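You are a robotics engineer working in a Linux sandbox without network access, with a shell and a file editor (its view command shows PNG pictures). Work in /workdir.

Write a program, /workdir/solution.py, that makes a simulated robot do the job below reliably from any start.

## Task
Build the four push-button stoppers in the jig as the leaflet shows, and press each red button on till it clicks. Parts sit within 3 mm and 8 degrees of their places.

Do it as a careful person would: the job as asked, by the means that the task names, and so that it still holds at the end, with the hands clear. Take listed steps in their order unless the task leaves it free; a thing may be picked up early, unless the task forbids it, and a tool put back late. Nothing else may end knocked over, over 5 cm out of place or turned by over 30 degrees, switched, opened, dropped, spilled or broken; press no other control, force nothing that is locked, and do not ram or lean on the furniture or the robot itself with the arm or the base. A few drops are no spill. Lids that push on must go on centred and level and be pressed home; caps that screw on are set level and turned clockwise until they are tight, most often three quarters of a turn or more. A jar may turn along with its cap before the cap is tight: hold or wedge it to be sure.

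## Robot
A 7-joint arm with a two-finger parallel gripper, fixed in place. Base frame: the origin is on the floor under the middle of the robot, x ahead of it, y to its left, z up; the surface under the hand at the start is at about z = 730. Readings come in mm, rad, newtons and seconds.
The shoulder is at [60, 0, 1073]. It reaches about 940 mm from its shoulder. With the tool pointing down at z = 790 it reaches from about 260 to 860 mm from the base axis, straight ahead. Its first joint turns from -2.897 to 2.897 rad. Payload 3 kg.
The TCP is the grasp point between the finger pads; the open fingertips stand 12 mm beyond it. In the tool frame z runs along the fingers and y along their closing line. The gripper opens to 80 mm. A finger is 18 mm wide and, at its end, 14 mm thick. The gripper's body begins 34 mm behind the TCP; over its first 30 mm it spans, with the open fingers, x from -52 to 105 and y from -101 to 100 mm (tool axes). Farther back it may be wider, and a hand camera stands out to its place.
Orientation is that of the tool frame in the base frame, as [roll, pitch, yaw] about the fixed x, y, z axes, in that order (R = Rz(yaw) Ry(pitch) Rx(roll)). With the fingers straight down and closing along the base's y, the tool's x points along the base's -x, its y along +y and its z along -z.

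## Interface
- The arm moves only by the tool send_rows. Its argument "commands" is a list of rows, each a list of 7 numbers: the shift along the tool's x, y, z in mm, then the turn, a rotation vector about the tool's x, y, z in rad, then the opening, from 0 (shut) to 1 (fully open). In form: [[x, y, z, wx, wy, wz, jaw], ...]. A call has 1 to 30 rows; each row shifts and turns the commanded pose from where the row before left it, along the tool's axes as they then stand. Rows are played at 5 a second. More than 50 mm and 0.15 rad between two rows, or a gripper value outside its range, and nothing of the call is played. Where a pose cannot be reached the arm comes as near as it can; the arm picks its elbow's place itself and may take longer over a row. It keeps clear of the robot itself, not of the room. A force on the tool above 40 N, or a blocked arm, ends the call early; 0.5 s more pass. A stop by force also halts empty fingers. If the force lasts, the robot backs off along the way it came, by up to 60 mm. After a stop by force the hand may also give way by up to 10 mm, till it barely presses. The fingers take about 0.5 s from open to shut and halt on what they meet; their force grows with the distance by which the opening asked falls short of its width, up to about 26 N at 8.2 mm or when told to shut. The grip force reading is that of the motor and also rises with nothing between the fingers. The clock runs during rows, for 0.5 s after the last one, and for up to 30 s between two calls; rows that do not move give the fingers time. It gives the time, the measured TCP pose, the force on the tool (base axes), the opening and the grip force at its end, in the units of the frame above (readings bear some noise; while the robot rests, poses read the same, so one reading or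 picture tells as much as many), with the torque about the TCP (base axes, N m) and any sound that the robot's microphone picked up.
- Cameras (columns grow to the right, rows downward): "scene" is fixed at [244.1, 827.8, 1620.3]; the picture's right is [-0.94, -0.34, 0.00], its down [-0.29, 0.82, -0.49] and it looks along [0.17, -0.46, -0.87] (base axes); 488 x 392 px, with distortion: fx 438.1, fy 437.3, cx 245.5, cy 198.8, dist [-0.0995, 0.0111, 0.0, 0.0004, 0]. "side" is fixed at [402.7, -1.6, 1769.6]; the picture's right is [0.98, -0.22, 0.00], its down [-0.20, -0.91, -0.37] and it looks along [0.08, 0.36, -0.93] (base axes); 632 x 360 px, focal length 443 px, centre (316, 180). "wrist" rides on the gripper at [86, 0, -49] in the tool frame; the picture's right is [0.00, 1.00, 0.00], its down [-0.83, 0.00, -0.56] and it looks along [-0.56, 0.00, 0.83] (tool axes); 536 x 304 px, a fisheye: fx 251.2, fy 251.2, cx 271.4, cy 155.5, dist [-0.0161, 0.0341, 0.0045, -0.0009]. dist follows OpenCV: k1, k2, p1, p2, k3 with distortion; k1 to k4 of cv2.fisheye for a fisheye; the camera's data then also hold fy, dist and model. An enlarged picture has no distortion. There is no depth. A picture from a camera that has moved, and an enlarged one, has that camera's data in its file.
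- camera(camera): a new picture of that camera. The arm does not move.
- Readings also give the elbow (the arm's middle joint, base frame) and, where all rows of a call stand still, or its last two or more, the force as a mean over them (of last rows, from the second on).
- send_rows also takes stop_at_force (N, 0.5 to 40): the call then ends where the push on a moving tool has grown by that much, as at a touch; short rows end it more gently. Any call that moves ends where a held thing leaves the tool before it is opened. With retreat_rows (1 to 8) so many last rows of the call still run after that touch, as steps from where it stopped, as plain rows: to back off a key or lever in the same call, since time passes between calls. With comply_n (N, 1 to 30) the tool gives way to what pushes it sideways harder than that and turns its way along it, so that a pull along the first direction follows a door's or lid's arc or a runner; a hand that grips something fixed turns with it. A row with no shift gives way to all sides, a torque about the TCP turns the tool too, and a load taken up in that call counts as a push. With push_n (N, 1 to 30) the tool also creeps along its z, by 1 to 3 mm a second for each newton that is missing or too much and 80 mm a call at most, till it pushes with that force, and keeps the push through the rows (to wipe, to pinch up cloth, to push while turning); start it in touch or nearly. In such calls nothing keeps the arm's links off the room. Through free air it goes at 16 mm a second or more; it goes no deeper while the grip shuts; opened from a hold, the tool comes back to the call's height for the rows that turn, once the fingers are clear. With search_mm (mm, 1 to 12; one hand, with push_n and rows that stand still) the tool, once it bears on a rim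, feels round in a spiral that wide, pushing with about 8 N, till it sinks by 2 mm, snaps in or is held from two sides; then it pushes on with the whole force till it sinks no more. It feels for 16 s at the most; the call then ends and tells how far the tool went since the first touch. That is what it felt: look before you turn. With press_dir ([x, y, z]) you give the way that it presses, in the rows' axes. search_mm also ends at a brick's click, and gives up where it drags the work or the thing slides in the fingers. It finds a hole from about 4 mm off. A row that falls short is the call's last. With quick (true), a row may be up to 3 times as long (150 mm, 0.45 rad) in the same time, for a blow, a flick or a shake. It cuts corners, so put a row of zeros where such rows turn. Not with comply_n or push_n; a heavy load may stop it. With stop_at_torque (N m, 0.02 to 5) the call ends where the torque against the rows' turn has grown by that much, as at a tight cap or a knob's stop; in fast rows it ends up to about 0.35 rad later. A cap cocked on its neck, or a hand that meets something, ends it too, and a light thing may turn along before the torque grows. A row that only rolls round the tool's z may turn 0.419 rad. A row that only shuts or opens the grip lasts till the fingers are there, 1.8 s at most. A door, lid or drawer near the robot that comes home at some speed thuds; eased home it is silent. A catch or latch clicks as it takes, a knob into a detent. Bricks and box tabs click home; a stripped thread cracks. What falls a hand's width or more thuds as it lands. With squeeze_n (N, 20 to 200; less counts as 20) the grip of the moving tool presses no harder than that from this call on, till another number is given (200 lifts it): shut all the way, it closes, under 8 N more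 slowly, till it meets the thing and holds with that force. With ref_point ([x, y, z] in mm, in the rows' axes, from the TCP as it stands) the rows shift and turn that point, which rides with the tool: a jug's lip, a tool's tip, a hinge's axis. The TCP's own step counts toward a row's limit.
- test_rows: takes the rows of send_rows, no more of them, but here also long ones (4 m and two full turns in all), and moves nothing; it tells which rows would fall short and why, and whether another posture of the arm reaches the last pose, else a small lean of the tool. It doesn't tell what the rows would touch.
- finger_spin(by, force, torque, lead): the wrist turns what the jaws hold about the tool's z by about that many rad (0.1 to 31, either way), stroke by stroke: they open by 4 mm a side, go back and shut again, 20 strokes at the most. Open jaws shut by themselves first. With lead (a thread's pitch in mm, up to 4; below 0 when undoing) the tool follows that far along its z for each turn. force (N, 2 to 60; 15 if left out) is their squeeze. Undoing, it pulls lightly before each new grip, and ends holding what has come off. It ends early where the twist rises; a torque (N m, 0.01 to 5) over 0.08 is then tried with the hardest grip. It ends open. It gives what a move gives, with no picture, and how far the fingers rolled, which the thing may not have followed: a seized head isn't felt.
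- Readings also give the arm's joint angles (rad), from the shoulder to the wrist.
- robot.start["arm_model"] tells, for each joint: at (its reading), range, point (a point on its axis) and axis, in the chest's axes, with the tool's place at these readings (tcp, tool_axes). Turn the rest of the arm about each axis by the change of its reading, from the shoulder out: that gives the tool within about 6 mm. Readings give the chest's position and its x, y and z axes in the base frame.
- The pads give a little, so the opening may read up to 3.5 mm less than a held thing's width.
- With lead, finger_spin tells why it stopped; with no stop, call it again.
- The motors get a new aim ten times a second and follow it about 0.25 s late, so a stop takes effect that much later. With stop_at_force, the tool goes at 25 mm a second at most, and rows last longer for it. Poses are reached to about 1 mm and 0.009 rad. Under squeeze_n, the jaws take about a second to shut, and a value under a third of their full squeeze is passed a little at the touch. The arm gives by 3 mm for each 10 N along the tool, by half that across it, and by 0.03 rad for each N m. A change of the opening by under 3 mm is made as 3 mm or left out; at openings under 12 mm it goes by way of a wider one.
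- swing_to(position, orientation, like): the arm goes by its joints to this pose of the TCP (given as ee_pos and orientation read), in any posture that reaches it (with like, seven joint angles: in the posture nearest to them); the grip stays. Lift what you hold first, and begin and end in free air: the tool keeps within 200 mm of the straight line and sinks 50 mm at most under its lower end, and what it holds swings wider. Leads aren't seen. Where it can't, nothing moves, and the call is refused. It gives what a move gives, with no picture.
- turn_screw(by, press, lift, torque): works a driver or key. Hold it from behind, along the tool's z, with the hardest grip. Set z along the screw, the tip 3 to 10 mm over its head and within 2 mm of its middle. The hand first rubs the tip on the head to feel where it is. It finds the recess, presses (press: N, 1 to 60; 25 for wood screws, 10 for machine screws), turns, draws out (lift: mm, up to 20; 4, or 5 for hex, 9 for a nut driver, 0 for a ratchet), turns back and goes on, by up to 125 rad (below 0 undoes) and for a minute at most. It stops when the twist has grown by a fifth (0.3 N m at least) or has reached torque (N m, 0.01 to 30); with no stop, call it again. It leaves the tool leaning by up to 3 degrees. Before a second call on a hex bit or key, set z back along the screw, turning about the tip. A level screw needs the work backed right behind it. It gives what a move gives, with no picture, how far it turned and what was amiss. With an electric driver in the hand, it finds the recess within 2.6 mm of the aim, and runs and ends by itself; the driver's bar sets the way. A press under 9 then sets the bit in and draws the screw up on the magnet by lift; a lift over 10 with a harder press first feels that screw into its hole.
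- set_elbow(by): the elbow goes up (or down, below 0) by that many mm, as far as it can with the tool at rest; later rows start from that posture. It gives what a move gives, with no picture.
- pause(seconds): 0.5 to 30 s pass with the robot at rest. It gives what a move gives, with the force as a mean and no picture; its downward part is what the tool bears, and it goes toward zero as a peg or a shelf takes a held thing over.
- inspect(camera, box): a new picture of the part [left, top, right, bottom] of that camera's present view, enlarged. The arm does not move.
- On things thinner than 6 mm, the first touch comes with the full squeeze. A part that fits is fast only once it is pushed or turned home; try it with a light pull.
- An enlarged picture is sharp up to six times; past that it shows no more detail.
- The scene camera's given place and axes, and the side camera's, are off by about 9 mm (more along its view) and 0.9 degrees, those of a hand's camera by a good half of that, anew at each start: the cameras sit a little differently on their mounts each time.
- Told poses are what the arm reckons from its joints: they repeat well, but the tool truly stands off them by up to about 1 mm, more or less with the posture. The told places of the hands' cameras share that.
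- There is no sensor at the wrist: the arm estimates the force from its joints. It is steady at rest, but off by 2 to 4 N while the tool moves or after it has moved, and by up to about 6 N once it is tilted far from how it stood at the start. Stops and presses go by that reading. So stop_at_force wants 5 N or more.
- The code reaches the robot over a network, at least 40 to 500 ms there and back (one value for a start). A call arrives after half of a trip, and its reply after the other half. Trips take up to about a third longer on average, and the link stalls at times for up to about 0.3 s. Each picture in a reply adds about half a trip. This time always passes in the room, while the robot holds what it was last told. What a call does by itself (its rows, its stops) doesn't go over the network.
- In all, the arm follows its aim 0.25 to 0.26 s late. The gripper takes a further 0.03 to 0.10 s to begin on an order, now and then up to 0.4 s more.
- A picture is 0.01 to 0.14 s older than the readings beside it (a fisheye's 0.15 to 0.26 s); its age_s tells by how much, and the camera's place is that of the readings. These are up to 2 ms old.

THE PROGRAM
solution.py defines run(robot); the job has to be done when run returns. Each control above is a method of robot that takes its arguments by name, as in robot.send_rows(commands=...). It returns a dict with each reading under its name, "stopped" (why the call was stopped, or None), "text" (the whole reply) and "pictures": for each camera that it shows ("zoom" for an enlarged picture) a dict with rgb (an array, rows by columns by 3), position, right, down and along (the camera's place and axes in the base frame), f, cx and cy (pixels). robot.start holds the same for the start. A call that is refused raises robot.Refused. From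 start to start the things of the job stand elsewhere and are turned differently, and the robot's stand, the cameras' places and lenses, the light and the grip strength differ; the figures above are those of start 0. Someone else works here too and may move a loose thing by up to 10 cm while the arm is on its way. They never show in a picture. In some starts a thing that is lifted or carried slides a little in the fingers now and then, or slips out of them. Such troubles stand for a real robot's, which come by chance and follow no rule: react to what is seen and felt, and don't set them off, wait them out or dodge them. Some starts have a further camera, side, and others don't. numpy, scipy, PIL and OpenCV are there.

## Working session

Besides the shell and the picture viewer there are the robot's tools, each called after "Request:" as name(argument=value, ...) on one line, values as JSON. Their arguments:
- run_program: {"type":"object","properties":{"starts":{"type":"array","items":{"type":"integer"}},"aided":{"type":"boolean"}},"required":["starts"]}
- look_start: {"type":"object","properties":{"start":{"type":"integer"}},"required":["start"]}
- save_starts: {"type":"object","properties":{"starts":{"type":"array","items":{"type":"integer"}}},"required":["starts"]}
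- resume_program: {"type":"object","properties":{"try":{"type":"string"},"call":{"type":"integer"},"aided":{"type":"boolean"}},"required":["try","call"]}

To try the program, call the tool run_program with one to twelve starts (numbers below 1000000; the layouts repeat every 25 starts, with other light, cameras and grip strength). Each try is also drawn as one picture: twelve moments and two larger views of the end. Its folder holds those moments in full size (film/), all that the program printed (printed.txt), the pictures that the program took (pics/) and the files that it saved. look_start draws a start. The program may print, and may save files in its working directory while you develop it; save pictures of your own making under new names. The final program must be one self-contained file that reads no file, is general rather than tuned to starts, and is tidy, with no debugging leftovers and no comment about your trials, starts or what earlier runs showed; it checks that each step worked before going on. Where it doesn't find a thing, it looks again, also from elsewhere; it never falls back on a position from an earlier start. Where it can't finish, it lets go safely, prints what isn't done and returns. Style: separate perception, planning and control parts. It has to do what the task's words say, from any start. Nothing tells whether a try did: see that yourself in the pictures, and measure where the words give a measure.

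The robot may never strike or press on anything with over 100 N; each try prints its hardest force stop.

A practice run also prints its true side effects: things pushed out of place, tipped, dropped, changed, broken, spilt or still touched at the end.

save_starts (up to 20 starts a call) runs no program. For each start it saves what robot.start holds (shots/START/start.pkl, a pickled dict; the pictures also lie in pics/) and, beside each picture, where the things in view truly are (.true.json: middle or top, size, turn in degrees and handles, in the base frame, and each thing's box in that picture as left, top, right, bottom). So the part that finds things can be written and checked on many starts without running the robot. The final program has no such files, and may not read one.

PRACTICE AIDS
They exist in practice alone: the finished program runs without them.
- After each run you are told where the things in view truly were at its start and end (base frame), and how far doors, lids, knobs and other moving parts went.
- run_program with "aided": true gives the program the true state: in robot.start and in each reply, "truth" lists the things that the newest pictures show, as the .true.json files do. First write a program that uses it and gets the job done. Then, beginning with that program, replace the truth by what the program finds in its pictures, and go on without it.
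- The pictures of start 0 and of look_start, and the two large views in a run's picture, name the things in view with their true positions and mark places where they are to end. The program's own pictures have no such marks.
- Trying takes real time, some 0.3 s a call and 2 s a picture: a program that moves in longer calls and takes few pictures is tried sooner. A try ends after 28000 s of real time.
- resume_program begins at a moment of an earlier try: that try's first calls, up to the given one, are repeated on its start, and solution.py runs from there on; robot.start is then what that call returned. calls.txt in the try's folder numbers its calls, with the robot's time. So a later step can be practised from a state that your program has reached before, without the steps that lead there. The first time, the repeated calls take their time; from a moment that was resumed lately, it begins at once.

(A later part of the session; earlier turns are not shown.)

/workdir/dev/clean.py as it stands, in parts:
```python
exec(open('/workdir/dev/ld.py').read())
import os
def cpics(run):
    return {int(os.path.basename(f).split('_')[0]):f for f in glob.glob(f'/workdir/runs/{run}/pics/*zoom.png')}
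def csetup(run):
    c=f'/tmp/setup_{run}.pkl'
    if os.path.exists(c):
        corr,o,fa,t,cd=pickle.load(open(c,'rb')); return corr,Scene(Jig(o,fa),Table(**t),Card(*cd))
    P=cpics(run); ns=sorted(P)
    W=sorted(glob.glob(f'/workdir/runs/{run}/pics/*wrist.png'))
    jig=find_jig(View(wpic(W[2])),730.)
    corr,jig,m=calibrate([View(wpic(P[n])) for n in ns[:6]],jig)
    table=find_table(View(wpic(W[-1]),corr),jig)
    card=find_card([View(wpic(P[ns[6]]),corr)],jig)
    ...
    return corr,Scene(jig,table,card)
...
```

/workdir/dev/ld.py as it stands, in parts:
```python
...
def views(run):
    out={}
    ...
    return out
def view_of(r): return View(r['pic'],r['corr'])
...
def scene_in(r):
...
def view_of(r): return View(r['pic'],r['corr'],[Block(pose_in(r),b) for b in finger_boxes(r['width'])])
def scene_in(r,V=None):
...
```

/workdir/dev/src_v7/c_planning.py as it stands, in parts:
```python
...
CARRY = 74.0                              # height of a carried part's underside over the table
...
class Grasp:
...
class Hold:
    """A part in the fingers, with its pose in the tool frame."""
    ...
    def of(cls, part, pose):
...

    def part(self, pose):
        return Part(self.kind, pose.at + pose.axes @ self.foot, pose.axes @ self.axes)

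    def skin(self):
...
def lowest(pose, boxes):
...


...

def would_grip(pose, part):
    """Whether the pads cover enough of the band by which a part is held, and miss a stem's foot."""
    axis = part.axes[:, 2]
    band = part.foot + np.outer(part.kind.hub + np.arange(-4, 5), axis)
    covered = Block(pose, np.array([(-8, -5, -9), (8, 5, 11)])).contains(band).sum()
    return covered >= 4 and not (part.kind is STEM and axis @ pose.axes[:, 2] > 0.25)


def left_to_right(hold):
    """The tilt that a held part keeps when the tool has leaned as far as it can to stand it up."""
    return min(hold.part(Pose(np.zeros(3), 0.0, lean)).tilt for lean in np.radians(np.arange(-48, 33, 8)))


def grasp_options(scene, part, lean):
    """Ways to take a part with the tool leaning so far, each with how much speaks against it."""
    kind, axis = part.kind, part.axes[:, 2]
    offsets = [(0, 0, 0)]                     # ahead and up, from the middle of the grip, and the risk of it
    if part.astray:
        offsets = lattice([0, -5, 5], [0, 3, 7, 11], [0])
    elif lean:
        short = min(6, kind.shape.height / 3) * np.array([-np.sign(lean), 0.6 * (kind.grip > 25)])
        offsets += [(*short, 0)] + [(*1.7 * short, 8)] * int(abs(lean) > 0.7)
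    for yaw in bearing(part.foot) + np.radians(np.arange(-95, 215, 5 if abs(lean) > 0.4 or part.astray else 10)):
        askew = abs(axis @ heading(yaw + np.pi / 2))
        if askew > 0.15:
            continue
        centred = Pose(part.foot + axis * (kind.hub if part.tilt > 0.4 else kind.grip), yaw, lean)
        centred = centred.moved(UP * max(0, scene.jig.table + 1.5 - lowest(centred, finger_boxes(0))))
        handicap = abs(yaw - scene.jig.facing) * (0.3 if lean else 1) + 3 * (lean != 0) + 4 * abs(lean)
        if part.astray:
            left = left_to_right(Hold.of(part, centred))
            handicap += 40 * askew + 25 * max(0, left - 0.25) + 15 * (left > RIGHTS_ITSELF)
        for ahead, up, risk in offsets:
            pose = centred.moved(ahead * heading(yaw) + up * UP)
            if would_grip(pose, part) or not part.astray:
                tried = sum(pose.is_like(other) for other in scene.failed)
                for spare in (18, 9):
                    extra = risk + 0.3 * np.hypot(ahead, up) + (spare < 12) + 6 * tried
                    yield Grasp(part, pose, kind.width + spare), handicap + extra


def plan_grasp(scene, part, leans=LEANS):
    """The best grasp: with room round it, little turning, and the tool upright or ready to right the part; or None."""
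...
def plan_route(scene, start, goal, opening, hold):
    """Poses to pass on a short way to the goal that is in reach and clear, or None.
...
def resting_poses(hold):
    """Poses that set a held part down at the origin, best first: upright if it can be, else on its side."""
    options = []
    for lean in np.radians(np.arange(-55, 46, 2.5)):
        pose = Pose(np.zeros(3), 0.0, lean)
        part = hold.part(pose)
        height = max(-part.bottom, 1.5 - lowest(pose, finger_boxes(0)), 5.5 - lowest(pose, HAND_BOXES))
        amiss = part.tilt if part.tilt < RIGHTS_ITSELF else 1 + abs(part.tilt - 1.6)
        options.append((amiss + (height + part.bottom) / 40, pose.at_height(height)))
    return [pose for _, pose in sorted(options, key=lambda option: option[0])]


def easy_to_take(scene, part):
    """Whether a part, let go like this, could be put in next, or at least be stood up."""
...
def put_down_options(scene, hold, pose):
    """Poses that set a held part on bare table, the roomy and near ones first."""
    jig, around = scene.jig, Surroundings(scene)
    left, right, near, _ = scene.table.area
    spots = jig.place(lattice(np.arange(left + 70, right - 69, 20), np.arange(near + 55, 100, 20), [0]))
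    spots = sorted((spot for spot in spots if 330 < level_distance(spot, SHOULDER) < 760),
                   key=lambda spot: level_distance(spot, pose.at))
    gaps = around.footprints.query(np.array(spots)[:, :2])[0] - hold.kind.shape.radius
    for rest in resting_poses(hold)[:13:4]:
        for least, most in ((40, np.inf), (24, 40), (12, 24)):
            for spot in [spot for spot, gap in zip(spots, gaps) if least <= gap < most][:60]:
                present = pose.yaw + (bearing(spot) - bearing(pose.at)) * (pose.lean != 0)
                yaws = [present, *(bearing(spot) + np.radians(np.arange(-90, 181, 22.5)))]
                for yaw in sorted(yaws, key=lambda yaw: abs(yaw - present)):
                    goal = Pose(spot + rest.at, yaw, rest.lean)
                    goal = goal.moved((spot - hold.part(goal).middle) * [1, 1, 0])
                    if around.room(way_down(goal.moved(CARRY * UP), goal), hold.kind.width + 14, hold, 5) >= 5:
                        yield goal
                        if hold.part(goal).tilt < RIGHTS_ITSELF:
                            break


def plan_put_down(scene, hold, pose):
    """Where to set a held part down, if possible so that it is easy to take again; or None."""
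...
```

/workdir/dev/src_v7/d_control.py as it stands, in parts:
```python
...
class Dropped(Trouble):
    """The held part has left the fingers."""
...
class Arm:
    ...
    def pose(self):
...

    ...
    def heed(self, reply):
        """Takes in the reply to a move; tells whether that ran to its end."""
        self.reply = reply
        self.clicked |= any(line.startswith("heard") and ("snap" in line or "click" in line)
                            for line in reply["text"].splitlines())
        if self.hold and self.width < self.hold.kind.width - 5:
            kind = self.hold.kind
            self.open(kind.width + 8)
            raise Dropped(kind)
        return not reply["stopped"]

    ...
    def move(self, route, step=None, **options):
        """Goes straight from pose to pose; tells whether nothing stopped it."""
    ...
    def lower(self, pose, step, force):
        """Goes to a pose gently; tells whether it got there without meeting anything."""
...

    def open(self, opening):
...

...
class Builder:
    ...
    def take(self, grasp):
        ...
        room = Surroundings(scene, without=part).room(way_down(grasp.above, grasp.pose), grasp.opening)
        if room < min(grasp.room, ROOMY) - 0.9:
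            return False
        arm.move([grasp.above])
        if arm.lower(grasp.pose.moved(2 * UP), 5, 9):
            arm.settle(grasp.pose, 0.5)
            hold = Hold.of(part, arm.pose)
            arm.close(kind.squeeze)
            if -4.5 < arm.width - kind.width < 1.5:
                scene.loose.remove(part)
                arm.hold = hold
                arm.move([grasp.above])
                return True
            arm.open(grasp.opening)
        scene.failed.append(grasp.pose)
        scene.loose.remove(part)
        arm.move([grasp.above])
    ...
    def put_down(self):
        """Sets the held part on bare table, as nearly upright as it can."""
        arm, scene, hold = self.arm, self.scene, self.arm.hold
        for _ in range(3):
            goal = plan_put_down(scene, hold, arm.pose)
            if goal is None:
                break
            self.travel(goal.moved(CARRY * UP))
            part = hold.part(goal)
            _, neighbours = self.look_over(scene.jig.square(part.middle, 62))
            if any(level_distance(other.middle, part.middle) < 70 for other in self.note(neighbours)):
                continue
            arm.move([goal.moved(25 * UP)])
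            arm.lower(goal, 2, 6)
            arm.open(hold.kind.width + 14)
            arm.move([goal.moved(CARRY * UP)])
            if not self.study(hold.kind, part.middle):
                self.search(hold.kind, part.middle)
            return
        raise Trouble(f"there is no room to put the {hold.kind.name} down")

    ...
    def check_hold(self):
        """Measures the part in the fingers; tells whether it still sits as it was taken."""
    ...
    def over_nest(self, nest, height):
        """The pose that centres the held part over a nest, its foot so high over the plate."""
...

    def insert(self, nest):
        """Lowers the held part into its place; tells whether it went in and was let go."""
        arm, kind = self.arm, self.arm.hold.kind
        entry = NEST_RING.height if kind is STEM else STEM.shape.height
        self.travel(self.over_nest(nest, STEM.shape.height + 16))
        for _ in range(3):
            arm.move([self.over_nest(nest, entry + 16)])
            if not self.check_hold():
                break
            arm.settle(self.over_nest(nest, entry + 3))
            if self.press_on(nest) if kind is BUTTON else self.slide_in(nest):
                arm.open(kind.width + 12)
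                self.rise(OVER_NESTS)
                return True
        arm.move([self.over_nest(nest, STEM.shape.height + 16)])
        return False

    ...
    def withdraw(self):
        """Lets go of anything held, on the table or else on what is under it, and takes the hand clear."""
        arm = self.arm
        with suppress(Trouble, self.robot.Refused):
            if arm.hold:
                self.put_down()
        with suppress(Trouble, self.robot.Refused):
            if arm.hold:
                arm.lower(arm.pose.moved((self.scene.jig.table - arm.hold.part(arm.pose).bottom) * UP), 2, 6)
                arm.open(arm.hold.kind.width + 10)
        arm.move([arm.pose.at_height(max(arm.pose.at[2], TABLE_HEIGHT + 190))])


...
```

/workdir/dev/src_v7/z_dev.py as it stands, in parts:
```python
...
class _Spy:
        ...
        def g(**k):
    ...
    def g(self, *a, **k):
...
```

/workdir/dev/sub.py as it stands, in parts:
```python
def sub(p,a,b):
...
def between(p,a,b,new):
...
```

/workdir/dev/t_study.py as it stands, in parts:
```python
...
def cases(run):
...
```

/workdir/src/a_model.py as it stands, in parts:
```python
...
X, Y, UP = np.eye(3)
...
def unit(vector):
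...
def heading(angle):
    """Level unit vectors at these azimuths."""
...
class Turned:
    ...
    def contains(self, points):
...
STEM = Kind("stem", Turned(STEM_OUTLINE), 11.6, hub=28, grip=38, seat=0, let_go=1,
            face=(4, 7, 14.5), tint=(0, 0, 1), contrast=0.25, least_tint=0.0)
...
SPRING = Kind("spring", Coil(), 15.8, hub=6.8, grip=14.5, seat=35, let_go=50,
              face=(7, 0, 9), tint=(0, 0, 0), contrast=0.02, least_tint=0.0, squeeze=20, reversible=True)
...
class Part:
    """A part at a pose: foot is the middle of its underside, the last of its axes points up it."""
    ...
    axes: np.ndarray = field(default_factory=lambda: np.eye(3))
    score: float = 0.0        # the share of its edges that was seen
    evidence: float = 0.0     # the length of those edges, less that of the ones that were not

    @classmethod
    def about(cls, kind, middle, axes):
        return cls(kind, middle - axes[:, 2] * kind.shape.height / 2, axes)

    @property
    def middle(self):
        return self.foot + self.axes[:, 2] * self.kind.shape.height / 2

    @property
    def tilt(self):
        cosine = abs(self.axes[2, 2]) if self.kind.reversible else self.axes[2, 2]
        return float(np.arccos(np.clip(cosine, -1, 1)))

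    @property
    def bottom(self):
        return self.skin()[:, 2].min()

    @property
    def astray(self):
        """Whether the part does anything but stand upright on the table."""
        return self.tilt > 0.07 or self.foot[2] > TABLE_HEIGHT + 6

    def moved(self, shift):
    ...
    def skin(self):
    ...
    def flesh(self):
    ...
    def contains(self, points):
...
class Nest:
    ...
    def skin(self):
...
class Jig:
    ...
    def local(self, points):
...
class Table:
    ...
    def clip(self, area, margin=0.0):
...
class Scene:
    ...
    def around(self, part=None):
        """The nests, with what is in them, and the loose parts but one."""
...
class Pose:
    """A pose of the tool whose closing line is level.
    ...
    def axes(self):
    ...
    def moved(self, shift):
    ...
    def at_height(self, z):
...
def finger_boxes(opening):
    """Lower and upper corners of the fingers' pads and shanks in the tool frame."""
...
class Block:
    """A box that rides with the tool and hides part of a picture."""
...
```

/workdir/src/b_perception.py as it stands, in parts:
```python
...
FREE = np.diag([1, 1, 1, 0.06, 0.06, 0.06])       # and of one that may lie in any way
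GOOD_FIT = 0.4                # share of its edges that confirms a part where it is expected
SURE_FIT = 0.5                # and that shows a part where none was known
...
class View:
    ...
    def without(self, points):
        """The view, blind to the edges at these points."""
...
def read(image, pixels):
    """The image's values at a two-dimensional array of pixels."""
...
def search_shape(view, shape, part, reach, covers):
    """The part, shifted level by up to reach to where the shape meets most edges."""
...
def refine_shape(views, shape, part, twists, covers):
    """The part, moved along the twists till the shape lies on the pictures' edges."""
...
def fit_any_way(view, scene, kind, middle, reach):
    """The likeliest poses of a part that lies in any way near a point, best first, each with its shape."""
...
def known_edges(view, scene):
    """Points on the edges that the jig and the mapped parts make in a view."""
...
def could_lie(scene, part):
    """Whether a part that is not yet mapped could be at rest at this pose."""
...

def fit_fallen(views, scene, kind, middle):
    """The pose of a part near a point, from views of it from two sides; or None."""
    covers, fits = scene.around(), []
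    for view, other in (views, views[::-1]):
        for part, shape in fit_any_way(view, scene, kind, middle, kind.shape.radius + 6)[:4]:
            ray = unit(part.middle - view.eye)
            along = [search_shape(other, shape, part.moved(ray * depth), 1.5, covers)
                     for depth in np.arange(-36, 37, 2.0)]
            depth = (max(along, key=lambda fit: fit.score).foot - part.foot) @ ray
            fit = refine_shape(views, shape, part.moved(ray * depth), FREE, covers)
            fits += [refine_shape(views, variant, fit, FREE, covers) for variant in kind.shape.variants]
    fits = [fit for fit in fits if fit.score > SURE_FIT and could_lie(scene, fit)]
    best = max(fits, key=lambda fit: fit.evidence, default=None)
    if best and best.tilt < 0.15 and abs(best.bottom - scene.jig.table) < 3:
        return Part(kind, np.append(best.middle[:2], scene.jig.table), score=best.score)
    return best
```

```bash
cd /workdir; ls -lt /tmp/*.py | head -8; cat /tmp/t7.py; echo ------; cat dev/t_study.py; echo ------; cat $(ls -t /tmp/*.py | head -1); echo -----; cat dev/ld.py; cat dev/sub.py; nproc
```

```text
-rw-r--r-- 1 agent agent 1715 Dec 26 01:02 /tmp/t8.py
-rw-r--r-- 1 agent agent  905 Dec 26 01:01 /tmp/t7.py
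-rw-r--r-- 1 agent agent  526 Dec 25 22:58 /tmp/t6.py
-rw-r--r-- 1 agent agent  130 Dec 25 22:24 /tmp/e.py
-rw-r--r-- 1 agent agent 1318 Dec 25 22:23 /tmp/t5.py
-rw-r--r-- 1 agent agent  881 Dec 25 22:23 /tmp/t4.py
-rw-r--r-- 1 agent agent 1536 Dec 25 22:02 /tmp/t3.py
-rw-r--r-- 1 agent agent 1002 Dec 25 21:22 /tmp/t1.py
exec(open('/workdir/dev/ld.py').read())
import collections
for run,kind in (('035_start116',STEM),('035_start118',SPRING),('035_start119',STEM),('035_start107',SPRING)):
    V=views(run); r=V[max(V)]; sc=scene_in(r)
    for p in sc.loose:
        if p.kind is kind:
            print(run,'mid',p.middle.round(),'local',sc.jig.local(p.middle).round(),'axis local',(p.axes[:,2]@sc.jig.axes).round(2),'dist',round(level_distance(p.middle,SHOULDER)),'card',sc.jig.local(sc.card.foot).round(),round(np.degrees(sc.card.facing-sc.jig.facing)),'walls',sc.table.walls,round(sc.table.right),'near',[(q.kind.name,sc.jig.local(q.foot)[:2].round().tolist()) for q in sc.loose if q is not p and level_distance(q.foot,p.foot)<100])
            A=Surroundings(sc,p); best=max(((A.room(way_down(g.above,g.pose),g.opening),l,g.pose.yaw) for l in LEANS for g,h in grasp_options(sc,p,l)),default=None); print('   best',best)
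------
"""regression of fit_fallen on recorded study pairs: t_study.py GLOB part nparts [only]"""
exec(open('/workdir/dev/clean.py').read())
import re
cv2.setNumThreads(1)
def cases(run):
    L=open(f'/workdir/runs/{run}/log.txt').read().split('\n'); out=[]; cur=None
    for l in L:
        m=re.match(r'\s*> study \[([a-z ]+), (\[[^]]*\])',l)
        if m: cur=dict(run=run,kind=m[1],pt=eval(m[2]),ns=[])
        elif cur and re.match(r'\s*#\d+ inspect',l): cur['ns'].append(int(l.split()[0][1:]))
        elif cur and l.strip().startswith('fallen'):
            m=re.match(r'\s*fallen <([a-z ]+) (\[[^]]*\]) ax(\[[^]]*\])? s([0-9.]+)',l)
            cur['old']=m and (eval(m[2]),eval(m[3]) if m[3] else [0,0,1],float(m[4])); out.append(cur); cur=None
    return out
if __name__=='__main__':
  runs=sorted(os.path.basename(os.path.dirname(p)) for p in glob.glob(f'/workdir/runs/{sys.argv[1]}/views.pkl'))
  for run in runs[int(sys.argv[2])::int(sys.argv[3])]:
    C=cases(run)
    if not C or not os.path.isdir(f'/workdir/runs/{run}/v'): continue
    V=views(run)
    for c in C:
        if len(c['ns'])!=2: continue
        if c['old'] and c['old'][1][2]>0.99 and 'body' not in c['kind']: continue
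        r=V[c['ns'][0]]; sc=scene_in(r); kind=KN[c['kind']]
        if sc.table.colour is None: continue
        f=fit_fallen([view_of(V[n]) for n in c['ns']],sc,kind,np.array(c['pt']))
        T=[np.array(t['centre']) for n in c['ns'] for t in V[n]['truth'] if t['name'].split()[-1]==kind.name.split()[-1] and (kind.shape is not BODY_SHAPE or kind.name.split()[0] in t['name'])]
        T=[t for t in T if np.linalg.norm(t-c['pt'])<45 and not any(np.linalg.norm(p.middle-t)<8 for p in sc.loose+sc.jig.built() if p.kind is kind)]
        same=(f is None and not c['old']) or (f is not None and c['old'] and (np.linalg.norm(f.foot-c['old'][0])<2.5 or kind.reversible and np.linalg.norm(f.foot+f.axes[:,2]*kind.shape.height-c['old'][0])<2.5))
        err=min(np.linalg.norm(f.middle-t) for t in T) if f and T else None
        print('SAME' if same else 'DIFF',run,c['ns'],kind.name,'new',f and (f.foot.round(1).tolist(),f.axes[:,2].round(2).tolist(),round(float(f.score),2)),'old',c['old'],'truth',len(T)>0,err and round(float(err),1),flush=True)
------
__name__='x'
exec(open('/workdir/dev/t_study.py').read())
rows=[];miss=[]
for run in sorted(os.path.basename(os.path.dirname(p)) for p in glob.glob('/workdir/runs/0[23]*/views.pkl')):
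    if run[:3] not in('020','026','033','034','035'): continue
    C=[c for c in cases(run) if len(c['ns'])==2]
    if not C: continue
    V=views(run)
    for c in C:
        r=V[c['ns'][0]]; sc=scene_in(r); kind=KN[c['kind']]
        T=[np.array(t['centre']) for n in c['ns'] for t in V[n]['truth'] if t['name'].split()[-1]==kind.name.split()[-1] and (kind.shape is not BODY_SHAPE or kind.name.split()[0] in t['name'])]
        T=[t for t in T if level_distance(t,np.array(c['pt']))<45 and not any(np.linalg.norm(p.middle-t)<8 for p in sc.loose+sc.jig.built() if p.kind is kind)]
        c['T']=T[0] if T else None
        if c['old'] and c['old'][2]<0.72:
            ax=unit(np.array(c['old'][1],float)); a=unit(np.cross(ax,[0.3,0.5,0.1])); p=Part(kind,np.array(c['old'][0]),np.stack([a,np.cross(ax,a),ax],1))
            W=[view_of(V[n]) for n in c['ns']]; B=[v.without(known_edges(v,sc)) for v in W]
            nov=max(refine_shape(B,sh,p,1e-3*FREE,sc.around()).score for sh in kind.shape.variants)
            err=min([np.linalg.norm(t-p.middle) for t in T]+[99]); print(run[:3],run[9:],c['ns'][0],kind.name,c['old'][2],'novel',round(float(nov),2),'err',round(float(err)),'z',round(p.bottom-sc.jig.table),'az',c['old'][1][2])
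        if not c['old'] and T: miss.append((run,c['ns'][0],kind.name,(T[0]-c['pt']).round().tolist(),sc.jig.local(T[0]).round().tolist()))
        rows.append(c)
pickle.dump(rows,open('/tmp/cases.pkl','wb')); print(len(rows),'none',sum(not c['old'] for c in rows))
for m in miss: print('MISS',*m)
-----
import sys,pickle,glob,json,time
exec(''.join(open(f'/workdir/src/{n}.py').read() for n in ('a_model','b_perception','c_planning')))
sys.path.insert(0,'/workdir/dev'); from mont import mont
KN={k.name:k for k in KINDS}
def views(run):
    out={}
    for r in pickle.load(open(f'/workdir/runs/{run}/views.pkl','rb')):
        rgb=cv2.imread(f"/workdir/runs/{run}/v/{r['n']:03d}_{r['why']}.png")[...,::-1]
        p,A=r['told']; r['pic']=dict(rgb=rgb,f=r['focal'][0],fy=r['focal'][1],cx=r['centre'][0]+.5,cy=r['centre'][1]+.5,position=p,right=A[:,0],down=A[:,1],along=A[:,2]); out[r['n']]=r
    return out
def view_of(r): return View(r['pic'],r['corr'])
def draw(v,parts,name,covers=(),shapes=None):
    im=cv2.resize(v.rgb[...,::-1].copy(),None,fx=2,fy=2,interpolation=cv2.INTER_CUBIC)
    for i,p in enumerate(parts):
        sh=(shapes[i] if shapes else p.kind.shape).variants[0]
        pts,_=visible_edges(v,sh,p,0.7,covers)
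        for u in (v.project(pts+p.foot)+.5)*2-.5: cv2.circle(im,tuple(int(round(x)) for x in u),1,[(0,255,255),(0,0,255),(0,255,0)][i%3],-1)
    cv2.imwrite(name,im)
def scene_in(r):
    s=r['scene']; sc=Scene(Jig(*s['jig']),Table(**s['table']),Card(*s['card']),[Part(KN[k],f,a,c) for k,f,a,c in s['loose']])
    for n,(ax,ps) in zip(sc.jig.nests,s['nests']): n.axis=ax; n.parts=[Part(KN[k],f,a,c) for k,f,a,c in ps]
    return sc
def pose_in(r): return Pose(**{k:r['pose'][k] for k in('at','yaw','lean')})
def view_of(r): return View(r['pic'],r['corr'],[Block(pose_in(r),b) for b in finger_boxes(r['width'])])
def scene_in(r,V=None):
    s=r['scene']; t=dict(s['table']); t.setdefault('colour',None); sc=Scene(Jig(*s['jig']),Table(**t),Card(*s['card']),[Part(KN[k],f,a,c) for k,f,a,c in s['loose']])
    for n,(ax,ps) in zip(sc.jig.nests,s['nests']): n.axis=ax; n.parts=[Part(KN[k],f,a,c) for k,f,a,c in ps]
    return sc
def wpic(f):
    d=json.load(open(f[:-4]+'.json')); d['rgb']=cv2.imread(f)[...,::-1]; return d
def table_of(run,r): return find_table(View(wpic(sorted(glob.glob(f'/workdir/{run}/pics/*wrist.png'))[-1]),r['corr']),Jig(*r['scene']['jig']))
def truth_of(r): return [(t['name'],t['centre']) for t in r['truth']]
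def sub(p,a,b):
    p='/workdir/src/'+{'a':'a_model','b':'b_perception','c':'c_planning','d':'d_control','z':'z_dev'}[p]+'.py'
    s=open(p).read(); assert s.count(a)==1,(p,a,s.count(a)); open(p,'w').write(s.replace(a,b))
def between(p,a,b,new):
    p='/workdir/src/'+{'a':'a_model','b':'b_perception','c':'c_planning','d':'d_control','z':'z_dev'}[p]+'.py'
    s=open(p).read(); assert s.count(a)==1,(p,a,s.count(a)); i=s.index(a); j=s.index(b,i); open(p,'w').write(s[:i]+new+s[j:])
2
```

```bash
cd /workdir; cp -r src dev/src_v8; cat > /tmp/e1.py <<'EOF'
exec(open('/workdir/dev/sub.py').read())
sub('c','''    def part(self, pose):
        return Part(self.kind, pose.at + pose.axes @ self.foot, pose.axes @ self.axes)
''','''    @property
    def endwise(self):
        return abs(self.axes[1, 2]) > 0.9

    @property
    def width(self):
        return self.kind.shape.height if self.endwise else self.kind.width

    def part(self, pose):
        return Part(self.kind, pose.at + pose.axes @ self.foot, pose.axes @ self.axes)
''')
between('c','def would_grip(pose, part):','def left_to_right','''def would_grip(pose, part):
    """Whether the pads cover enough of the band by which a part is held, and miss a stem's foot; or both its ends."""
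    axis, shape = part.axes[:, 2], part.kind.shape
    if Hold.of(part, pose).endwise:
        heights = shape.flesh[Block(pose, np.array([(-8, -40, -9), (8, 40, 11)])).contains(part.flesh()), 2]
        return min((heights < 3).sum(), (heights > shape.height - 3).sum()) >= 5
    band = part.foot + np.outer(part.kind.hub + np.arange(-4, 5), axis)
    covered = Block(pose, np.array([(-8, -5, -9), (8, 5, 11)])).contains(band).sum()
    return covered >= 4 and not (part.kind is STEM and axis @ pose.axes[:, 2] > 0.25)


''')
sub('c','''        askew = abs(axis @ heading(yaw + np.pi / 2))
        if askew > 0.15:
            continue
        centred = Pose(part.foot + axis * (kind.hub if part.tilt > 0.4 else kind.grip), yaw, lean)
        centred = centred.moved(UP * max(0, scene.jig.table + 1.5 - lowest(centred, finger_boxes(0))))
        handicap = abs(yaw - scene.jig.facing) * (0.3 if lean else 1) + 3 * (lean != 0) + 4 * abs(lean)
        if part.astray:
            left = left_to_right(Hold.of(part, centred))
''','''        endwise = abs(axis @ heading(yaw + np.pi / 2)) > 0.95
        askew = abs(axis @ heading(yaw if endwise else yaw + np.pi / 2))
        if askew > 0.15:
            continue
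        centred = Pose(part.middle if endwise else part.foot + axis * (kind.hub if part.tilt > 0.4 else kind.grip),
                       yaw, lean)
        centred = centred.moved(UP * max(0, scene.jig.table + 1.5 - lowest(centred, finger_boxes(0))))
        hold = Hold.of(part, centred)
        handicap = abs(yaw - scene.jig.facing) * (0.3 if lean else 1) + 3 * (lean != 0) + 4 * abs(lean)
        if part.astray:
            left = left_to_right(hold)
''')
sub('c','yield Grasp(part, pose, kind.width + spare)','yield Grasp(part, pose, hold.width + spare)')
sub('c','options.append((amiss + (height + part.bottom) / 40, pose.at_height(height)))','options.append((amiss + (height + part.bottom + 2 * abs(lean)) / 40, pose.at_height(height)))')
sub('c','hold.kind.width + 14, hold, 5)','hold.width + 14, hold, 5)')
sub('d','''        if self.hold and self.width < self.hold.kind.width - 5:
            kind = self.hold.kind
            self.open(kind.width + 8)
            raise Dropped(kind)
''','''        if self.hold and self.width < self.hold.width - 5:
            kind = self.hold.kind
            self.open(self.hold.width + 8)
            raise Dropped(kind)
''')
sub('d','-4.5 < arm.width - kind.width < 1.5','-4.5 < arm.width - hold.width < 1.5')
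sub('d','arm.open(hold.kind.width + 14)','arm.open(hold.width + 14)')
sub('d','arm.open(arm.hold.kind.width + 10)','arm.open(arm.hold.width + 10)')
EOF
python3 /tmp/e1.py; cat > /tmp/t9.py <<'EOF'
exec(open('/workdir/dev/ld.py').read())
for run,kind in (('035_start118',SPRING),('035_start119',STEM),('035_start107',SPRING),('035_start116',STEM)):
    V=views(run); r=V[max(V)]; sc=scene_in(r)
    for p in sc.loose:
        if p.kind is kind and p.astray:
            t=time.time(); g=plan_grasp(sc,p); t=time.time()-t
            print(run,'local',sc.jig.local(p.middle).round(),'axis',(p.axes[:,2]@sc.jig.axes).round(2),'t',round(t,1))
            if g:
                h=Hold.of(p,g.pose); print('   grasp',sc.jig.local(g.pose.at).round(),round(np.degrees(g.pose.yaw-sc.jig.facing)),round(np.degrees(g.pose.lean)),'open',g.opening,'room',round(g.room,1),'endwise',h.endwise)
                sc.loose=[q for q in sc.loose if q is not p]
                t=time.time(); goal=plan_put_down(sc,h,g.above); print('   put',goal and (sc.jig.local(goal.at).round(),round(np.degrees(goal.yaw-sc.jig.facing)),round(np.degrees(goal.lean)),easy_to_take(sc,h.part(goal))),round(time.time()-t,1))
                print('   route',plan_route(sc,g.above,goal.moved(CARRY*UP),h.width,h) is not None)
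EOF
python3 /tmp/t9.py
```

```text
035_start118 local [   0. -108.    8.] axis [-0.92  0.39 -0.  ] t 0.9
   grasp [   0. -108.   14.] -22 0 open 31.6 room 30.0 endwise True
   put (array([  -7., -125.,   14.]), -22, 0, True) 7.3
   route True
035_start119 local [-14. 163.  11.] axis [-0.98 -0.02 -0.21] t 1.2
   grasp [-14. 163.  16.] -2 25 open 74.0 room 9.9 endwise True
   put (array([  -3., -120.,   17.]), -116, -42, True) 0.8
   route True
035_start107 local [ 76. 105.   8.] axis [-0.94 -0.33  0.  ] t 2.2
   grasp [ 78. 101.  15.] 20 -8 open 31.6 room 8.0 endwise True
   put (array([155.,  88.,  14.]), 14, 0, True) 1.4
   route True
035_start116 local [-330.  257.   11.] axis [-0.3   0.93 -0.22] t 0.6
```

```bash
cd /workdir; cat > /tmp/e2.py <<'EOF'
exec(open('/workdir/dev/sub.py').read())
sub('c','options.append((amiss + (height + part.bottom + 2 * abs(lean)) / 40, pose.at_height(height)))','options.append((amiss + (height + part.bottom) / 40, pose.at_height(height)))')
sub('c','else 1 + abs(part.tilt - 1.6)','else 1 + abs(lean if hold.endwise else part.tilt - 1.6)')
s=open('/workdir/src/b_perception.py').read()
i=s.index('def fit_fallen(')
s=s[:i]+'''def fit_from_two_sides(views, scene, kind, middle):
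    """Poses of a part near a point that two views agree on, each with its shape."""
    covers = scene.around()
    for view, other in (views, views[::-1]):
        for part, shape in fit_any_way(view, scene, kind, middle, kind.shape.radius + 6)[:4]:
            ray = unit(part.middle - view.eye)
            along = [search_shape(other, shape, part.moved(ray * depth), 1.5, covers)
                     for depth in np.arange(-36, 37, 2.0)]
            depth = (max(along, key=lambda fit: fit.score).foot - part.foot) @ ray
            fit = refine_shape(views, shape, part.moved(ray * depth), FREE, covers)
            for variant in kind.shape.variants:
                yield refine_shape(views, variant, fit, FREE, covers), variant


def fit_fallen(views, scene, kind, point):
    """The pose of a part at a point or perched over it, whose edges are not those of known things; or None."""
    blind = [view.without(known_edges(view, scene)) for view in views]
    for rise in (0, 25, 50):
        fits = [fit for fit, shape in fit_from_two_sides(views, scene, kind, point + rise * UP)
                if fit.score > SURE_FIT and could_lie(scene, fit)
                and refine_shape(blind, shape, fit, FREE / 1000, scene.around()).score > GOOD_FIT]
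        best = max(fits, key=lambda fit: fit.evidence, default=None)
        if best and best.tilt < 0.15 and abs(best.bottom - scene.jig.table) < 3:
            return Part(kind, np.append(best.middle[:2], scene.jig.table), score=best.score)
        if best:
            return best
    return None


'''
open('/workdir/src/b_perception.py','w').write(s)
EOF
python3 /tmp/e2.py; python3 /tmp/t9.py | grep put
cat > /tmp/t10.py <<'EOF'
__name__='x'
exec(open('/workdir/dev/t_study.py').read())
rows=pickle.load(open('/tmp/cases.pkl','rb'))
sel=[c for c in rows if not c['old'] or c['old'][2]<0.66]
print(len(sel))
Vs={}
for c in sel[int(sys.argv[1])::2]:
    run=c['run']
    if run not in Vs: Vs={run:views(run)}
    V=Vs[run]; sc=scene_in(V[c['ns'][0]]); kind=KN[c['kind']]
    if sc.table.colour is None: continue
    t=time.time(); f=fit_fallen([view_of(V[n]) for n in c['ns']],sc,kind,np.array(c['pt'])); t=time.time()-t
    T=c['T']
    print(run,c['ns'][0],kind.name,'old',c['old'] and c['old'][2],'new',f and (round(float(f.score),2),round(f.bottom-sc.jig.table),round(float(f.axes[2,2]),2)),'T',T is not None and (T-c['pt']).round().tolist(),'err',f and T is not None and round(float(np.linalg.norm(f.middle-T)),1),'t',round(t),flush=True)
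EOF
(timeout 560 python3 /tmp/t10.py 0 > /tmp/o0.txt 2>&1 & timeout 560 python3 /tmp/t10.py 1 > /tmp/o1.txt 2>&1; wait); cat /tmp/o0.txt /tmp/o1.txt | sort | grep -v 'old None new None T False' ; cat /tmp/o?.txt | wc -l
```

```text
   put (array([  -7., -125.,   14.]), -22, 0, True) 9.3
   put (array([  -6., -116.,   17.]), -26, 0, True) 1.0
   put (array([155.,  88.,  14.]), 14, 0, True) 1.8
Still running in the background as job /tmp/bash_jobs.1000/8b12686411d5 (pid 10829).
```

```bash
sleep 15; cat /tmp/o0.txt /tmp/o1.txt | sort | grep -v 'old None new None T False' ; cat /tmp/o?.txt | wc -l;  grep -c 'old None new None T False' /tmp/o?.txt; tail -3 /tmp/o0.txt
```

```text
020_start11 127 stem old 0.54 new (0.53, 6, -0.28) T [-1.0, -1.0, 0.0] err 2.1 t 10
020_start11 272 cream body old 0.51 new None T False err None t 42
020_start6 134 stem old 0.65 new (0.84, 10, -0.04) T [1.0, -0.0, 3.0] err 1.3 t 11
020_start6 376 spring old None new (0.77, 61, 1.0) T [14.0, 5.0, 51.0] err 1.4 t 46
020_start6 403 spring old None new None T [4.0, 13.0, 65.0] err None t 32
020_start6 423 spring old None new None T [4.0, 17.0, 56.0] err None t 40
020_start6 66 stem old None new (0.73, 19, 1.0) T [-8.0, -11.0, 46.0] err 1.3 t 34
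020_start6 72 stem old None new (0.8, 19, 1.0) T [12.0, -4.0, 20.0] err 1.8 t 21
020_start6 78 stem old None new (0.79, 19, 1.0) T [1.0, 13.0, 18.0] err 1.6 t 23
210
210
32
/tmp/o0.txt:10
/tmp/o1.txt:11
020_start6 389 spring old None new None T False err None t 43
020_start6 403 spring old None new None T [4.0, 13.0, 65.0] err None t 32
020_start6 417 spring old None new None T False err None t 33
```

```bash
cd /workdir; cat > /tmp/e3.py <<'EOF'
exec(open('/workdir/dev/sub.py').read())
sub('b','''    for rise in (0, 25, 50):
        fits = [fit for fit, shape in fit_from_two_sides(views, scene, kind, point + rise * UP)
''','''    solid = np.vstack([thing.skin() for thing in scene.around()])
    perch = solid[np.linalg.norm((solid - point)[:, :2], axis=1) < 25, 2].max(initial=0) + kind.shape.height / 2
    for rise in np.arange(0, np.clip(perch - point[2] + 12, 1, 51), 25):
        fits = [fit for fit, shape in fit_from_two_sides(views, scene, kind, point + rise * UP)
''')
sub('d','''            arm.move([self.over_nest(nest, entry + 16)])
            if not self.check_hold():
                break
''','''            if not (arm.lower(self.over_nest(nest, entry + 16), 5, 9) and self.check_hold()):
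                break
''')
EOF
python3 /tmp/e3.py; sed -i "s/^sel=.*/sel=[c for c in rows if (not c['old'] and c['T'] is not None) or (c['old'] and c['old'][2]<0.6)]/" /tmp/t10.py
(timeout 500 python3 /tmp/t10.py 0 > /tmp/o0.txt 2>&1 & timeout 500 python3 /tmp/t10.py 1 > /tmp/o1.txt 2>&1; wait); cat /tmp/o0.txt /tmp/o1.txt | sort
```

```text
020_start11 127 stem old 0.54 new (0.53, 6, -0.28) T [-1.0, -1.0, 0.0] err 2.1 t 10
020_start11 272 cream body old 0.51 new None T False err None t 15
020_start6 376 spring old None new (0.77, 61, 1.0) T [14.0, 5.0, 51.0] err 1.4 t 43
020_start6 403 spring old None new None T [4.0, 13.0, 65.0] err None t 30
020_start6 423 spring old None new None T [4.0, 17.0, 56.0] err None t 35
020_start6 443 spring old None new None T [1.0, 11.0, 62.0] err None t 31
020_start6 457 spring old None new None T [3.0, 14.0, 59.0] err None t 32
020_start6 66 stem old None new (0.73, 19, 1.0) T [-8.0, -11.0, 46.0] err 1.3 t 34
020_start6 72 stem old None new (0.8, 19, 1.0) T [12.0, -4.0, 20.0] err 1.8 t 28
020_start6 78 stem old None new (0.79, 19, 1.0) T [1.0, 13.0, 18.0] err 1.6 t 23
035_start107 302 stem old 0.51 new None T False err None t 10
035_start107 74 stem old None new (0.65, 14, 0.99) T [5.0, -7.0, 41.0] err 3.5 t 19
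035_start107 80 stem old 0.57 new None T False err None t 17
035_start113 605 cream body old None new None T [-5.0, -18.0, -13.0] err None t 13
035_start114 513 black body old 0.55 new (0.52, 0, 0.13) T [-15.0, -13.0, 13.0] err 4.2 t 11
15
15
```

```bash
cd /workdir; cat dev/exp15.py; echo; cat src/z_dev.py; cat dev/mkresume.py; cat dev/exp_resume.py; cat dev/show.sh
```

```text
# ---- experiment: let parts fall on purpose at the lift, on the way or over the nest
_RNG = np.random.default_rng(None)
_ARMED = [None]; _send = Arm.send; _ROW = [0]
def _send2(self, rows, **o):
    fr = [x.name for x in _tb.extract_stack()]; how = _ARMED[0]
    due = how == 'lift' and 'take' in fr and not o and 'put_down' not in fr or 'insert' in fr and (how == 'carry' and 'travel' in fr or how == 'nest' and not o and 'travel' not in fr)
    if self.hold and due and len(rows) > 3:
        _ARMED[0] = None; jaw = (self.hold.kind.width + 10) / 80
        if how == 'lift':
            s = _RNG.choice([-1, 1]); k = len(rows) + 1
            rows = list(rows[:-1]) + [[0, 0, 0, 0, s * _RNG.uniform(0.05, 0.14), 0]] * 2 + [[*_RNG.uniform(-12, 12, 2), 0, 0, 0, 0]] * 2
        else:
            k = int(_RNG.integers(1, len(rows) - 1)) if how == 'nest' else int(len(rows) * _RNG.uniform(0.1, 1)) - 1
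            rows = list(rows[:k + 2])
        self.robot.send_rows(commands=[[*map(float, r), 0.0 if i < k else jaw] for i, r in enumerate(rows[:30])])
        at = np.array(_LAST[0]['ee_pos']); _log('INJ drop', how, self.hold.kind.name, 'at', _f(_CUR[0].scene.jig.local(at)))
        self.reply = self.robot.send_rows(commands=[[0, 0, 0, 0, 0, 0, jaw]])
        kind = self.hold.kind; self.open(kind.width + 8); raise Dropped(kind)
    return _send(self, rows, **o)
Arm.send = _send2
_add = Builder.add
def _add2(self, nest, kind):
    _ARMED[0] = _RNG.choice(['lift', 'carry', 'nest'], p=[0.35, 0.55, 0.1]) if _RNG.random() < 0.45 else None
    reason = _add(self, nest, kind)
    if reason: raise Trouble(f'{nest.name} {kind.name}: {reason}')
Builder.add = _add2



# ------------------------------------------------------------------ dev wrapper
import re as _re, time as _time, traceback as _tb, pickle as _pk, os as _os
_LOG = open('log.txt', 'w'); _N = [0]; _DEPTH = [0]; _CUR = [None]; _TRUTH = []; _LAST = [None]; _KEEP = []
def _log(*a): print(' ' * _DEPTH[0], *a, file=_LOG, flush=True)
def _f(x):
    if isinstance(x, Part): return f"<{x.kind.name} {x.foot.round(1).tolist()} ax{x.axes[:, 2].round(2).tolist() if x.axes[2, 2] < 0.9995 else ''} s{x.score:.2f}>"
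    if isinstance(x, Pose): return f"<P {x.at.round(1).tolist()} y{np.degrees(x.yaw):.0f} l{np.degrees(x.lean):.0f}>"
    if isinstance(x, Grasp): return f"<G {_f(x.part)} {_f(x.pose)} o{x.opening:.0f} r{x.room:.1f}>"
    if isinstance(x, (Kind, Nest)): return x.name
    if isinstance(x, Table): return str(x)
    if isinstance(x, (list, tuple)): return '[' + ', '.join(_f(i) for i in x) + ']'
    if isinstance(x, np.ndarray): return str(x.round(2).tolist()) if x.size < 10 else 'arr'
    if isinstance(x, (float, np.floating)): return f'{x:.2f}'
    if isinstance(x, (int, str, bool, np.bool_, type(None))): return str(x)
    return type(x).__name__
class _Spy:
    def __init__(s, r): s.r = r; s.start = r.start; s.Refused = r.Refused
    def __getattr__(s, n):
        f = getattr(s.r, n)
        def g(**k):
            l = f(**k); _N[0] += 1
            if n in ('inspect', 'camera'): _TRUTH[:] = l.get('truth') or []
            if n == 'send_rows': _LAST[0] = l
            if n == 'send_rows':
                lines = [t[:150] for t in l['text'].split('\n') if not _re.match(r'(clock|ee_pos|orientation|ft_force|mean force|torque|grip_|joint|elbow|chest|stops so)', t)]
                _log(f"#{_N[0]} t{l['clock']} n{len(k['commands'])}", {a: b for a, b in k.items() if a != 'commands'} or '', l['ee_pos'], 'F', l['ft_force'], 'w', l['grip_width'], l['grip_force'], *lines, *(['Q', l['joint angles']] if abs(l['joint angles'][4]) > 1.6 else []))
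            elif n == 'swing_to': _log(f'#{_N[0]}', n, np.round(np.array(l['ee_pos']) - k['position'], 1).tolist(), 'off', round(abs(np.array(l['joint angles']) - k['like']).max(), 2), l['joint angles'], *[t[:150] for t in l['text'].split('\n') if not _re.match(r'(clock|ee_pos|orientation|ft_force|mean force|torque|grip_|joint|elbow|chest|stops so)', t)])
            else: _log(f'#{_N[0]}', n)
            return l
        return g
def _trace(cls, name):
    f = getattr(cls, name)
    def g(self, *a, **k):
        _log('>', name, _f(a)); _DEPTH[0] += 1
        try: r = f(self, *a, **k)
        except Exception as e:
            _DEPTH[0] -= 1; _log('!', name, repr(e)); raise
        _DEPTH[0] -= 1
        if r is not None: _log('<', name, _f(r))
        return r
    setattr(cls, name, g)
for _n, _v in list(vars(Builder).items()):
    if callable(_v) and not _n.startswith('_') and _n not in ('over_nest', 'note', 'rise', 'lacks'): _trace(Builder, _n)
_shoot = HandCamera.shoot
def _shoot2(self, *a, **k):
    v = _shoot(self, *a, **k); v.n = _N[0]; b = _CUR[0]; fr = _tb.extract_stack()
    v.truth = list(_TRUTH); v.why = [x.name for x in fr if x.name in vars(Builder)][-1]
    _os.makedirs('v', exist_ok=True); cv2.imwrite(f'v/{v.n:03d}_{v.why}.png', v.rgb[..., ::-1])
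    P = lambda p: (p.kind.name, p.foot, p.axes, p.score)
    _KEEP.append(dict(n=v.n, truth=v.truth, q=self.arm.reply['joint angles'], why=v.why, told=v.told, focal=v.focal, centre=v.centre, corr=self.correction, pose=vars(self.arm.pose), width=self.arm.width,
                      hold=self.arm.hold and (self.arm.hold.kind.name, self.arm.hold.foot, self.arm.hold.axes),
                      scene=b.scene and dict(jig=(b.scene.jig.origin, b.scene.jig.facing), table=vars(b.scene.table), card=(b.scene.card.foot, b.scene.card.facing), loose=[P(p) for p in b.scene.loose],
                                             nests=[(n.axis, [P(p) for p in n.parts]) for n in b.scene.jig.nests])))
    return v
HandCamera.shoot = _shoot2
_fit = fit_part
def fit_part(view, part, *a, **k):
    r = _fit(view, part, *a, **k)
    if _tb.extract_stack()[-2].name in (*vars(Builder), 'fit_seated', 'find_axis', 'fit_mapped'): _log('fit', _f(r), 'moved', _f(r.foot - part.foot), 'tip' if k.get('shape') else '', _true(r))
    return r
def _true(r):
    T = [t for t in _TRUTH if r.kind.name.split()[-1] == t['name'].split()[-1] and np.linalg.norm(np.array(t['centre']) - r.middle) < 25]
    return ' '.join(f"TRUE{(np.array(t['centre']) - r.middle).round(1).tolist()} {t.get('size')}" for t in T)
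_fh = fit_held
def fit_held(view, e, tool):
    r = _fh(view, e, tool); _log('held', _f(r), 'moved', _f((r.middle - e.middle) @ tool), _true(r)); return r
_ff = fit_fallen
def fit_fallen(views, scene, kind, m):
    r = _ff(views, scene, kind, m); _log('fallen', _f(r), _true(r) if r else ''); return r
_sp = suspect_places
def suspect_places(*a):
    r = _sp(*a); _log('suspects', _f(r)); return r
_cal = calibrate
def calibrate(views, jig):
    r = _cal(views, jig); _log('CAL', _f(r[0][:3]), _f(np.degrees(r[0][3:])), _f(r[1].origin), _f(np.degrees(r[1].facing)), _f(r[2])); return r
_init = Builder.__init__
def _init2(self, robot): _CUR[0] = self; _init(self, robot)
Builder.__init__ = _init2
_run = run
def run(robot):
    t = _time.time()
    try: _run(_Spy(robot))
    except Exception: _log(_tb.format_exc()); print(_tb.format_exc()[-600:])
    _pk.dump(_KEEP, open('views.pkl', 'wb')); _log('real', round(_time.time() - t), 'cpu', round(_time.process_time()))
"""mkresume RUN PICNO counts(A,B,C,D) KIND -> dev/exp_resume.py, prints the call before that picture"""
exec(open('/workdir/dev/clean.py').read())
R,n,counts,kind=sys.argv[1],int(sys.argv[2]),eval(sys.argv[3]),sys.argv[4]
corr,sc=csetup(R); k=sorted(cpics(R)).index(n)
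print([l for l in open(f'/workdir/runs/{R}/calls.txt') if 'inspect' in l][k])
t=sc.table
open('/workdir/dev/exp_resume.py','w').write(f'''
def _prepare(self):
    self.camera.correction = np.array({corr.tolist()})
    jig = Jig({sc.jig.origin.tolist()}, {float(sc.jig.facing)})
    self.scene = Scene(jig, Table({float(t.left)}, {float(t.right)}, {float(t.near)}, {t.far}, {t.walls}, np.array({t.colour.tolist()})), Card(np.array({sc.card.foot.tolist()}), {float(sc.card.facing)}))
    self.steps = [[STEM] * 4, [SEAL] * 4, [CREAM_BODY, BLACK_BODY, BLACK_BODY, CREAM_BODY], [SPRING] * 4, [BUTTON] * 4]
    for i, (nest, c) in enumerate(zip(jig.nests, {counts})):
        nest.parts = [nest.seated(step[i]) for step in self.steps[:c]]
    self.survey(); _log('MAP', _f(self.scene.loose))
    for i, nest in enumerate(jig.nests):
        if nest.parts: self.confirm(nest, nest.parts.pop().kind, False)
Builder.prepare = _prepare
''')

def _prepare(self):
    self.camera.correction = np.array([-4.6605665404055365, -0.8003171341107282, 15.21143856505532, 0.0026484163080367357, 0.009213658057282016, 0.006487598204728575])
    jig = Jig([481.11052883042504, 364.55062749967846, 730.0879468069465], 0.7865861098339039)
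    self.scene = Scene(jig, Table(-466.0, 463.0, -252.0, 330.0, [1], np.array([4.6978960037231445, 4.5586652755737305, 4.427274703979492])), Card(np.array([590.5325176195489, 488.6369934750312, 730.0879468069465]), 0.751767204355836))
    self.steps = [[STEM] * 4, [SEAL] * 4, [CREAM_BODY, BLACK_BODY, BLACK_BODY, CREAM_BODY], [SPRING] * 4, [BUTTON] * 4]
    for i, (nest, c) in enumerate(zip(jig.nests, (3, 3, 2, 2))):
        nest.parts = [nest.seated(step[i]) for step in self.steps[:c]]
    self.survey(); _log('MAP', _f(self.scene.loose))
    for i, nest in enumerate(jig.nests):
        if nest.parts: self.confirm(nest, nest.parts.pop().kind, False)
Builder.prepare = _prepare
show() { awk -v a="#$2 " -v b="#$3 " 'index($0,a){p=1} p{print} index($0,b){exit}' runs/$1/log.txt | sed 's/; the commanded pose.*//; s/ \[[0-9.]*, [0-9.]*, [0-9.]*\]$//; s/^ *//' | grep -v "^[<>] \(look_over\|sight\|travel\)" | cut -c1-${4:-170}; }
brief() { awk -v a="#$2 " -v b="#$3 " 'BEGIN{p=(a=="# ")} index($0,a){p=1} /^ *#[0-9]/{n=$1} p&&(!/^ *#[0-9]/||/stopped|heard/){sub(/^ */,""); print n, $0} index($0,b){exit}' runs/$1/log.txt | sed 's/; the commanded pose.*//; s/ \[[0-9.]*, [0-9.]*, [0-9.]*\]$//; s/: the force on the tool changed by as much as was asked//' | grep -v " [<>] \(look_over\|sight\|travel\|seek\|study\|attempt\|fetch\|check_hold\|insert\|confirm\|add\) *\(\[\|True\|<\)" | cut -c1-${4:-150}; }
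terse() { brief "$@" | grep -v "take True\|> put_down\| fit <\|seek False\|attempt False\|> press_on\|stopped in row 1[34]" | sed 's/suspects \(\[\[[^]]*\]\).*/suspects \1/; s/> take \[<G <\([a-z ]*\) \[[^]]*\] ax\([^s]*\)s\([0-9.]*\)> <P \[\([0-9-]*\)[.0-9]*, \([0-9-]*\)[.0-9]*, \([0-9]*\)[.0-9]*\]/take \1 \2 s\3 (\4,\5,\6)/; s/^\(#[0-9]*\) #[0-9]* /\1 /; s/\.\([0-9]\)[0-9]*, \([0-9-]*\.[0-9]\)[0-9]*, \([0-9]*\.[0-9]\)[0-9]*\]\]$/.\1, \2, \3]]/'; }
story() { terse "$@" | grep "INJ\|take \|fallen\|put_down\|Trouble\|Lost\|insert False\|confirm\|search\|stopped\|> add\|< add\|check_hold False" | grep -v "set_elbow" | sed 's/ TRUE\(\[[^]]*\]\).*/ T\1/; s/{.stop_at_force.: \([0-9]*\)}/sf\1/' ; }
odd() { terse $1 "" 9999 ${2:-130} | grep -v "held <\|heard: snap\|press_on True\| l0> o[0-9]* r\([0-9][0-9]\|[5-9]\)\|^ *[<>]\|CAL\|prepare\|locate_jig\|calibrate\|measure_table\|read_leaflet\|build\|withdraw"; echo "snaps $(grep -c 'heard: snap' runs/$1/log.txt) swings $(grep -c swing_to runs/$1/log.txt) leant $(grep -c 'leant' runs/$1/log.txt) heard: $(grep -o 'heard: .*' runs/$1/log.txt | cut -c8-20 | sort | uniq -c | tr -s ' \n' ' ')"; }
```

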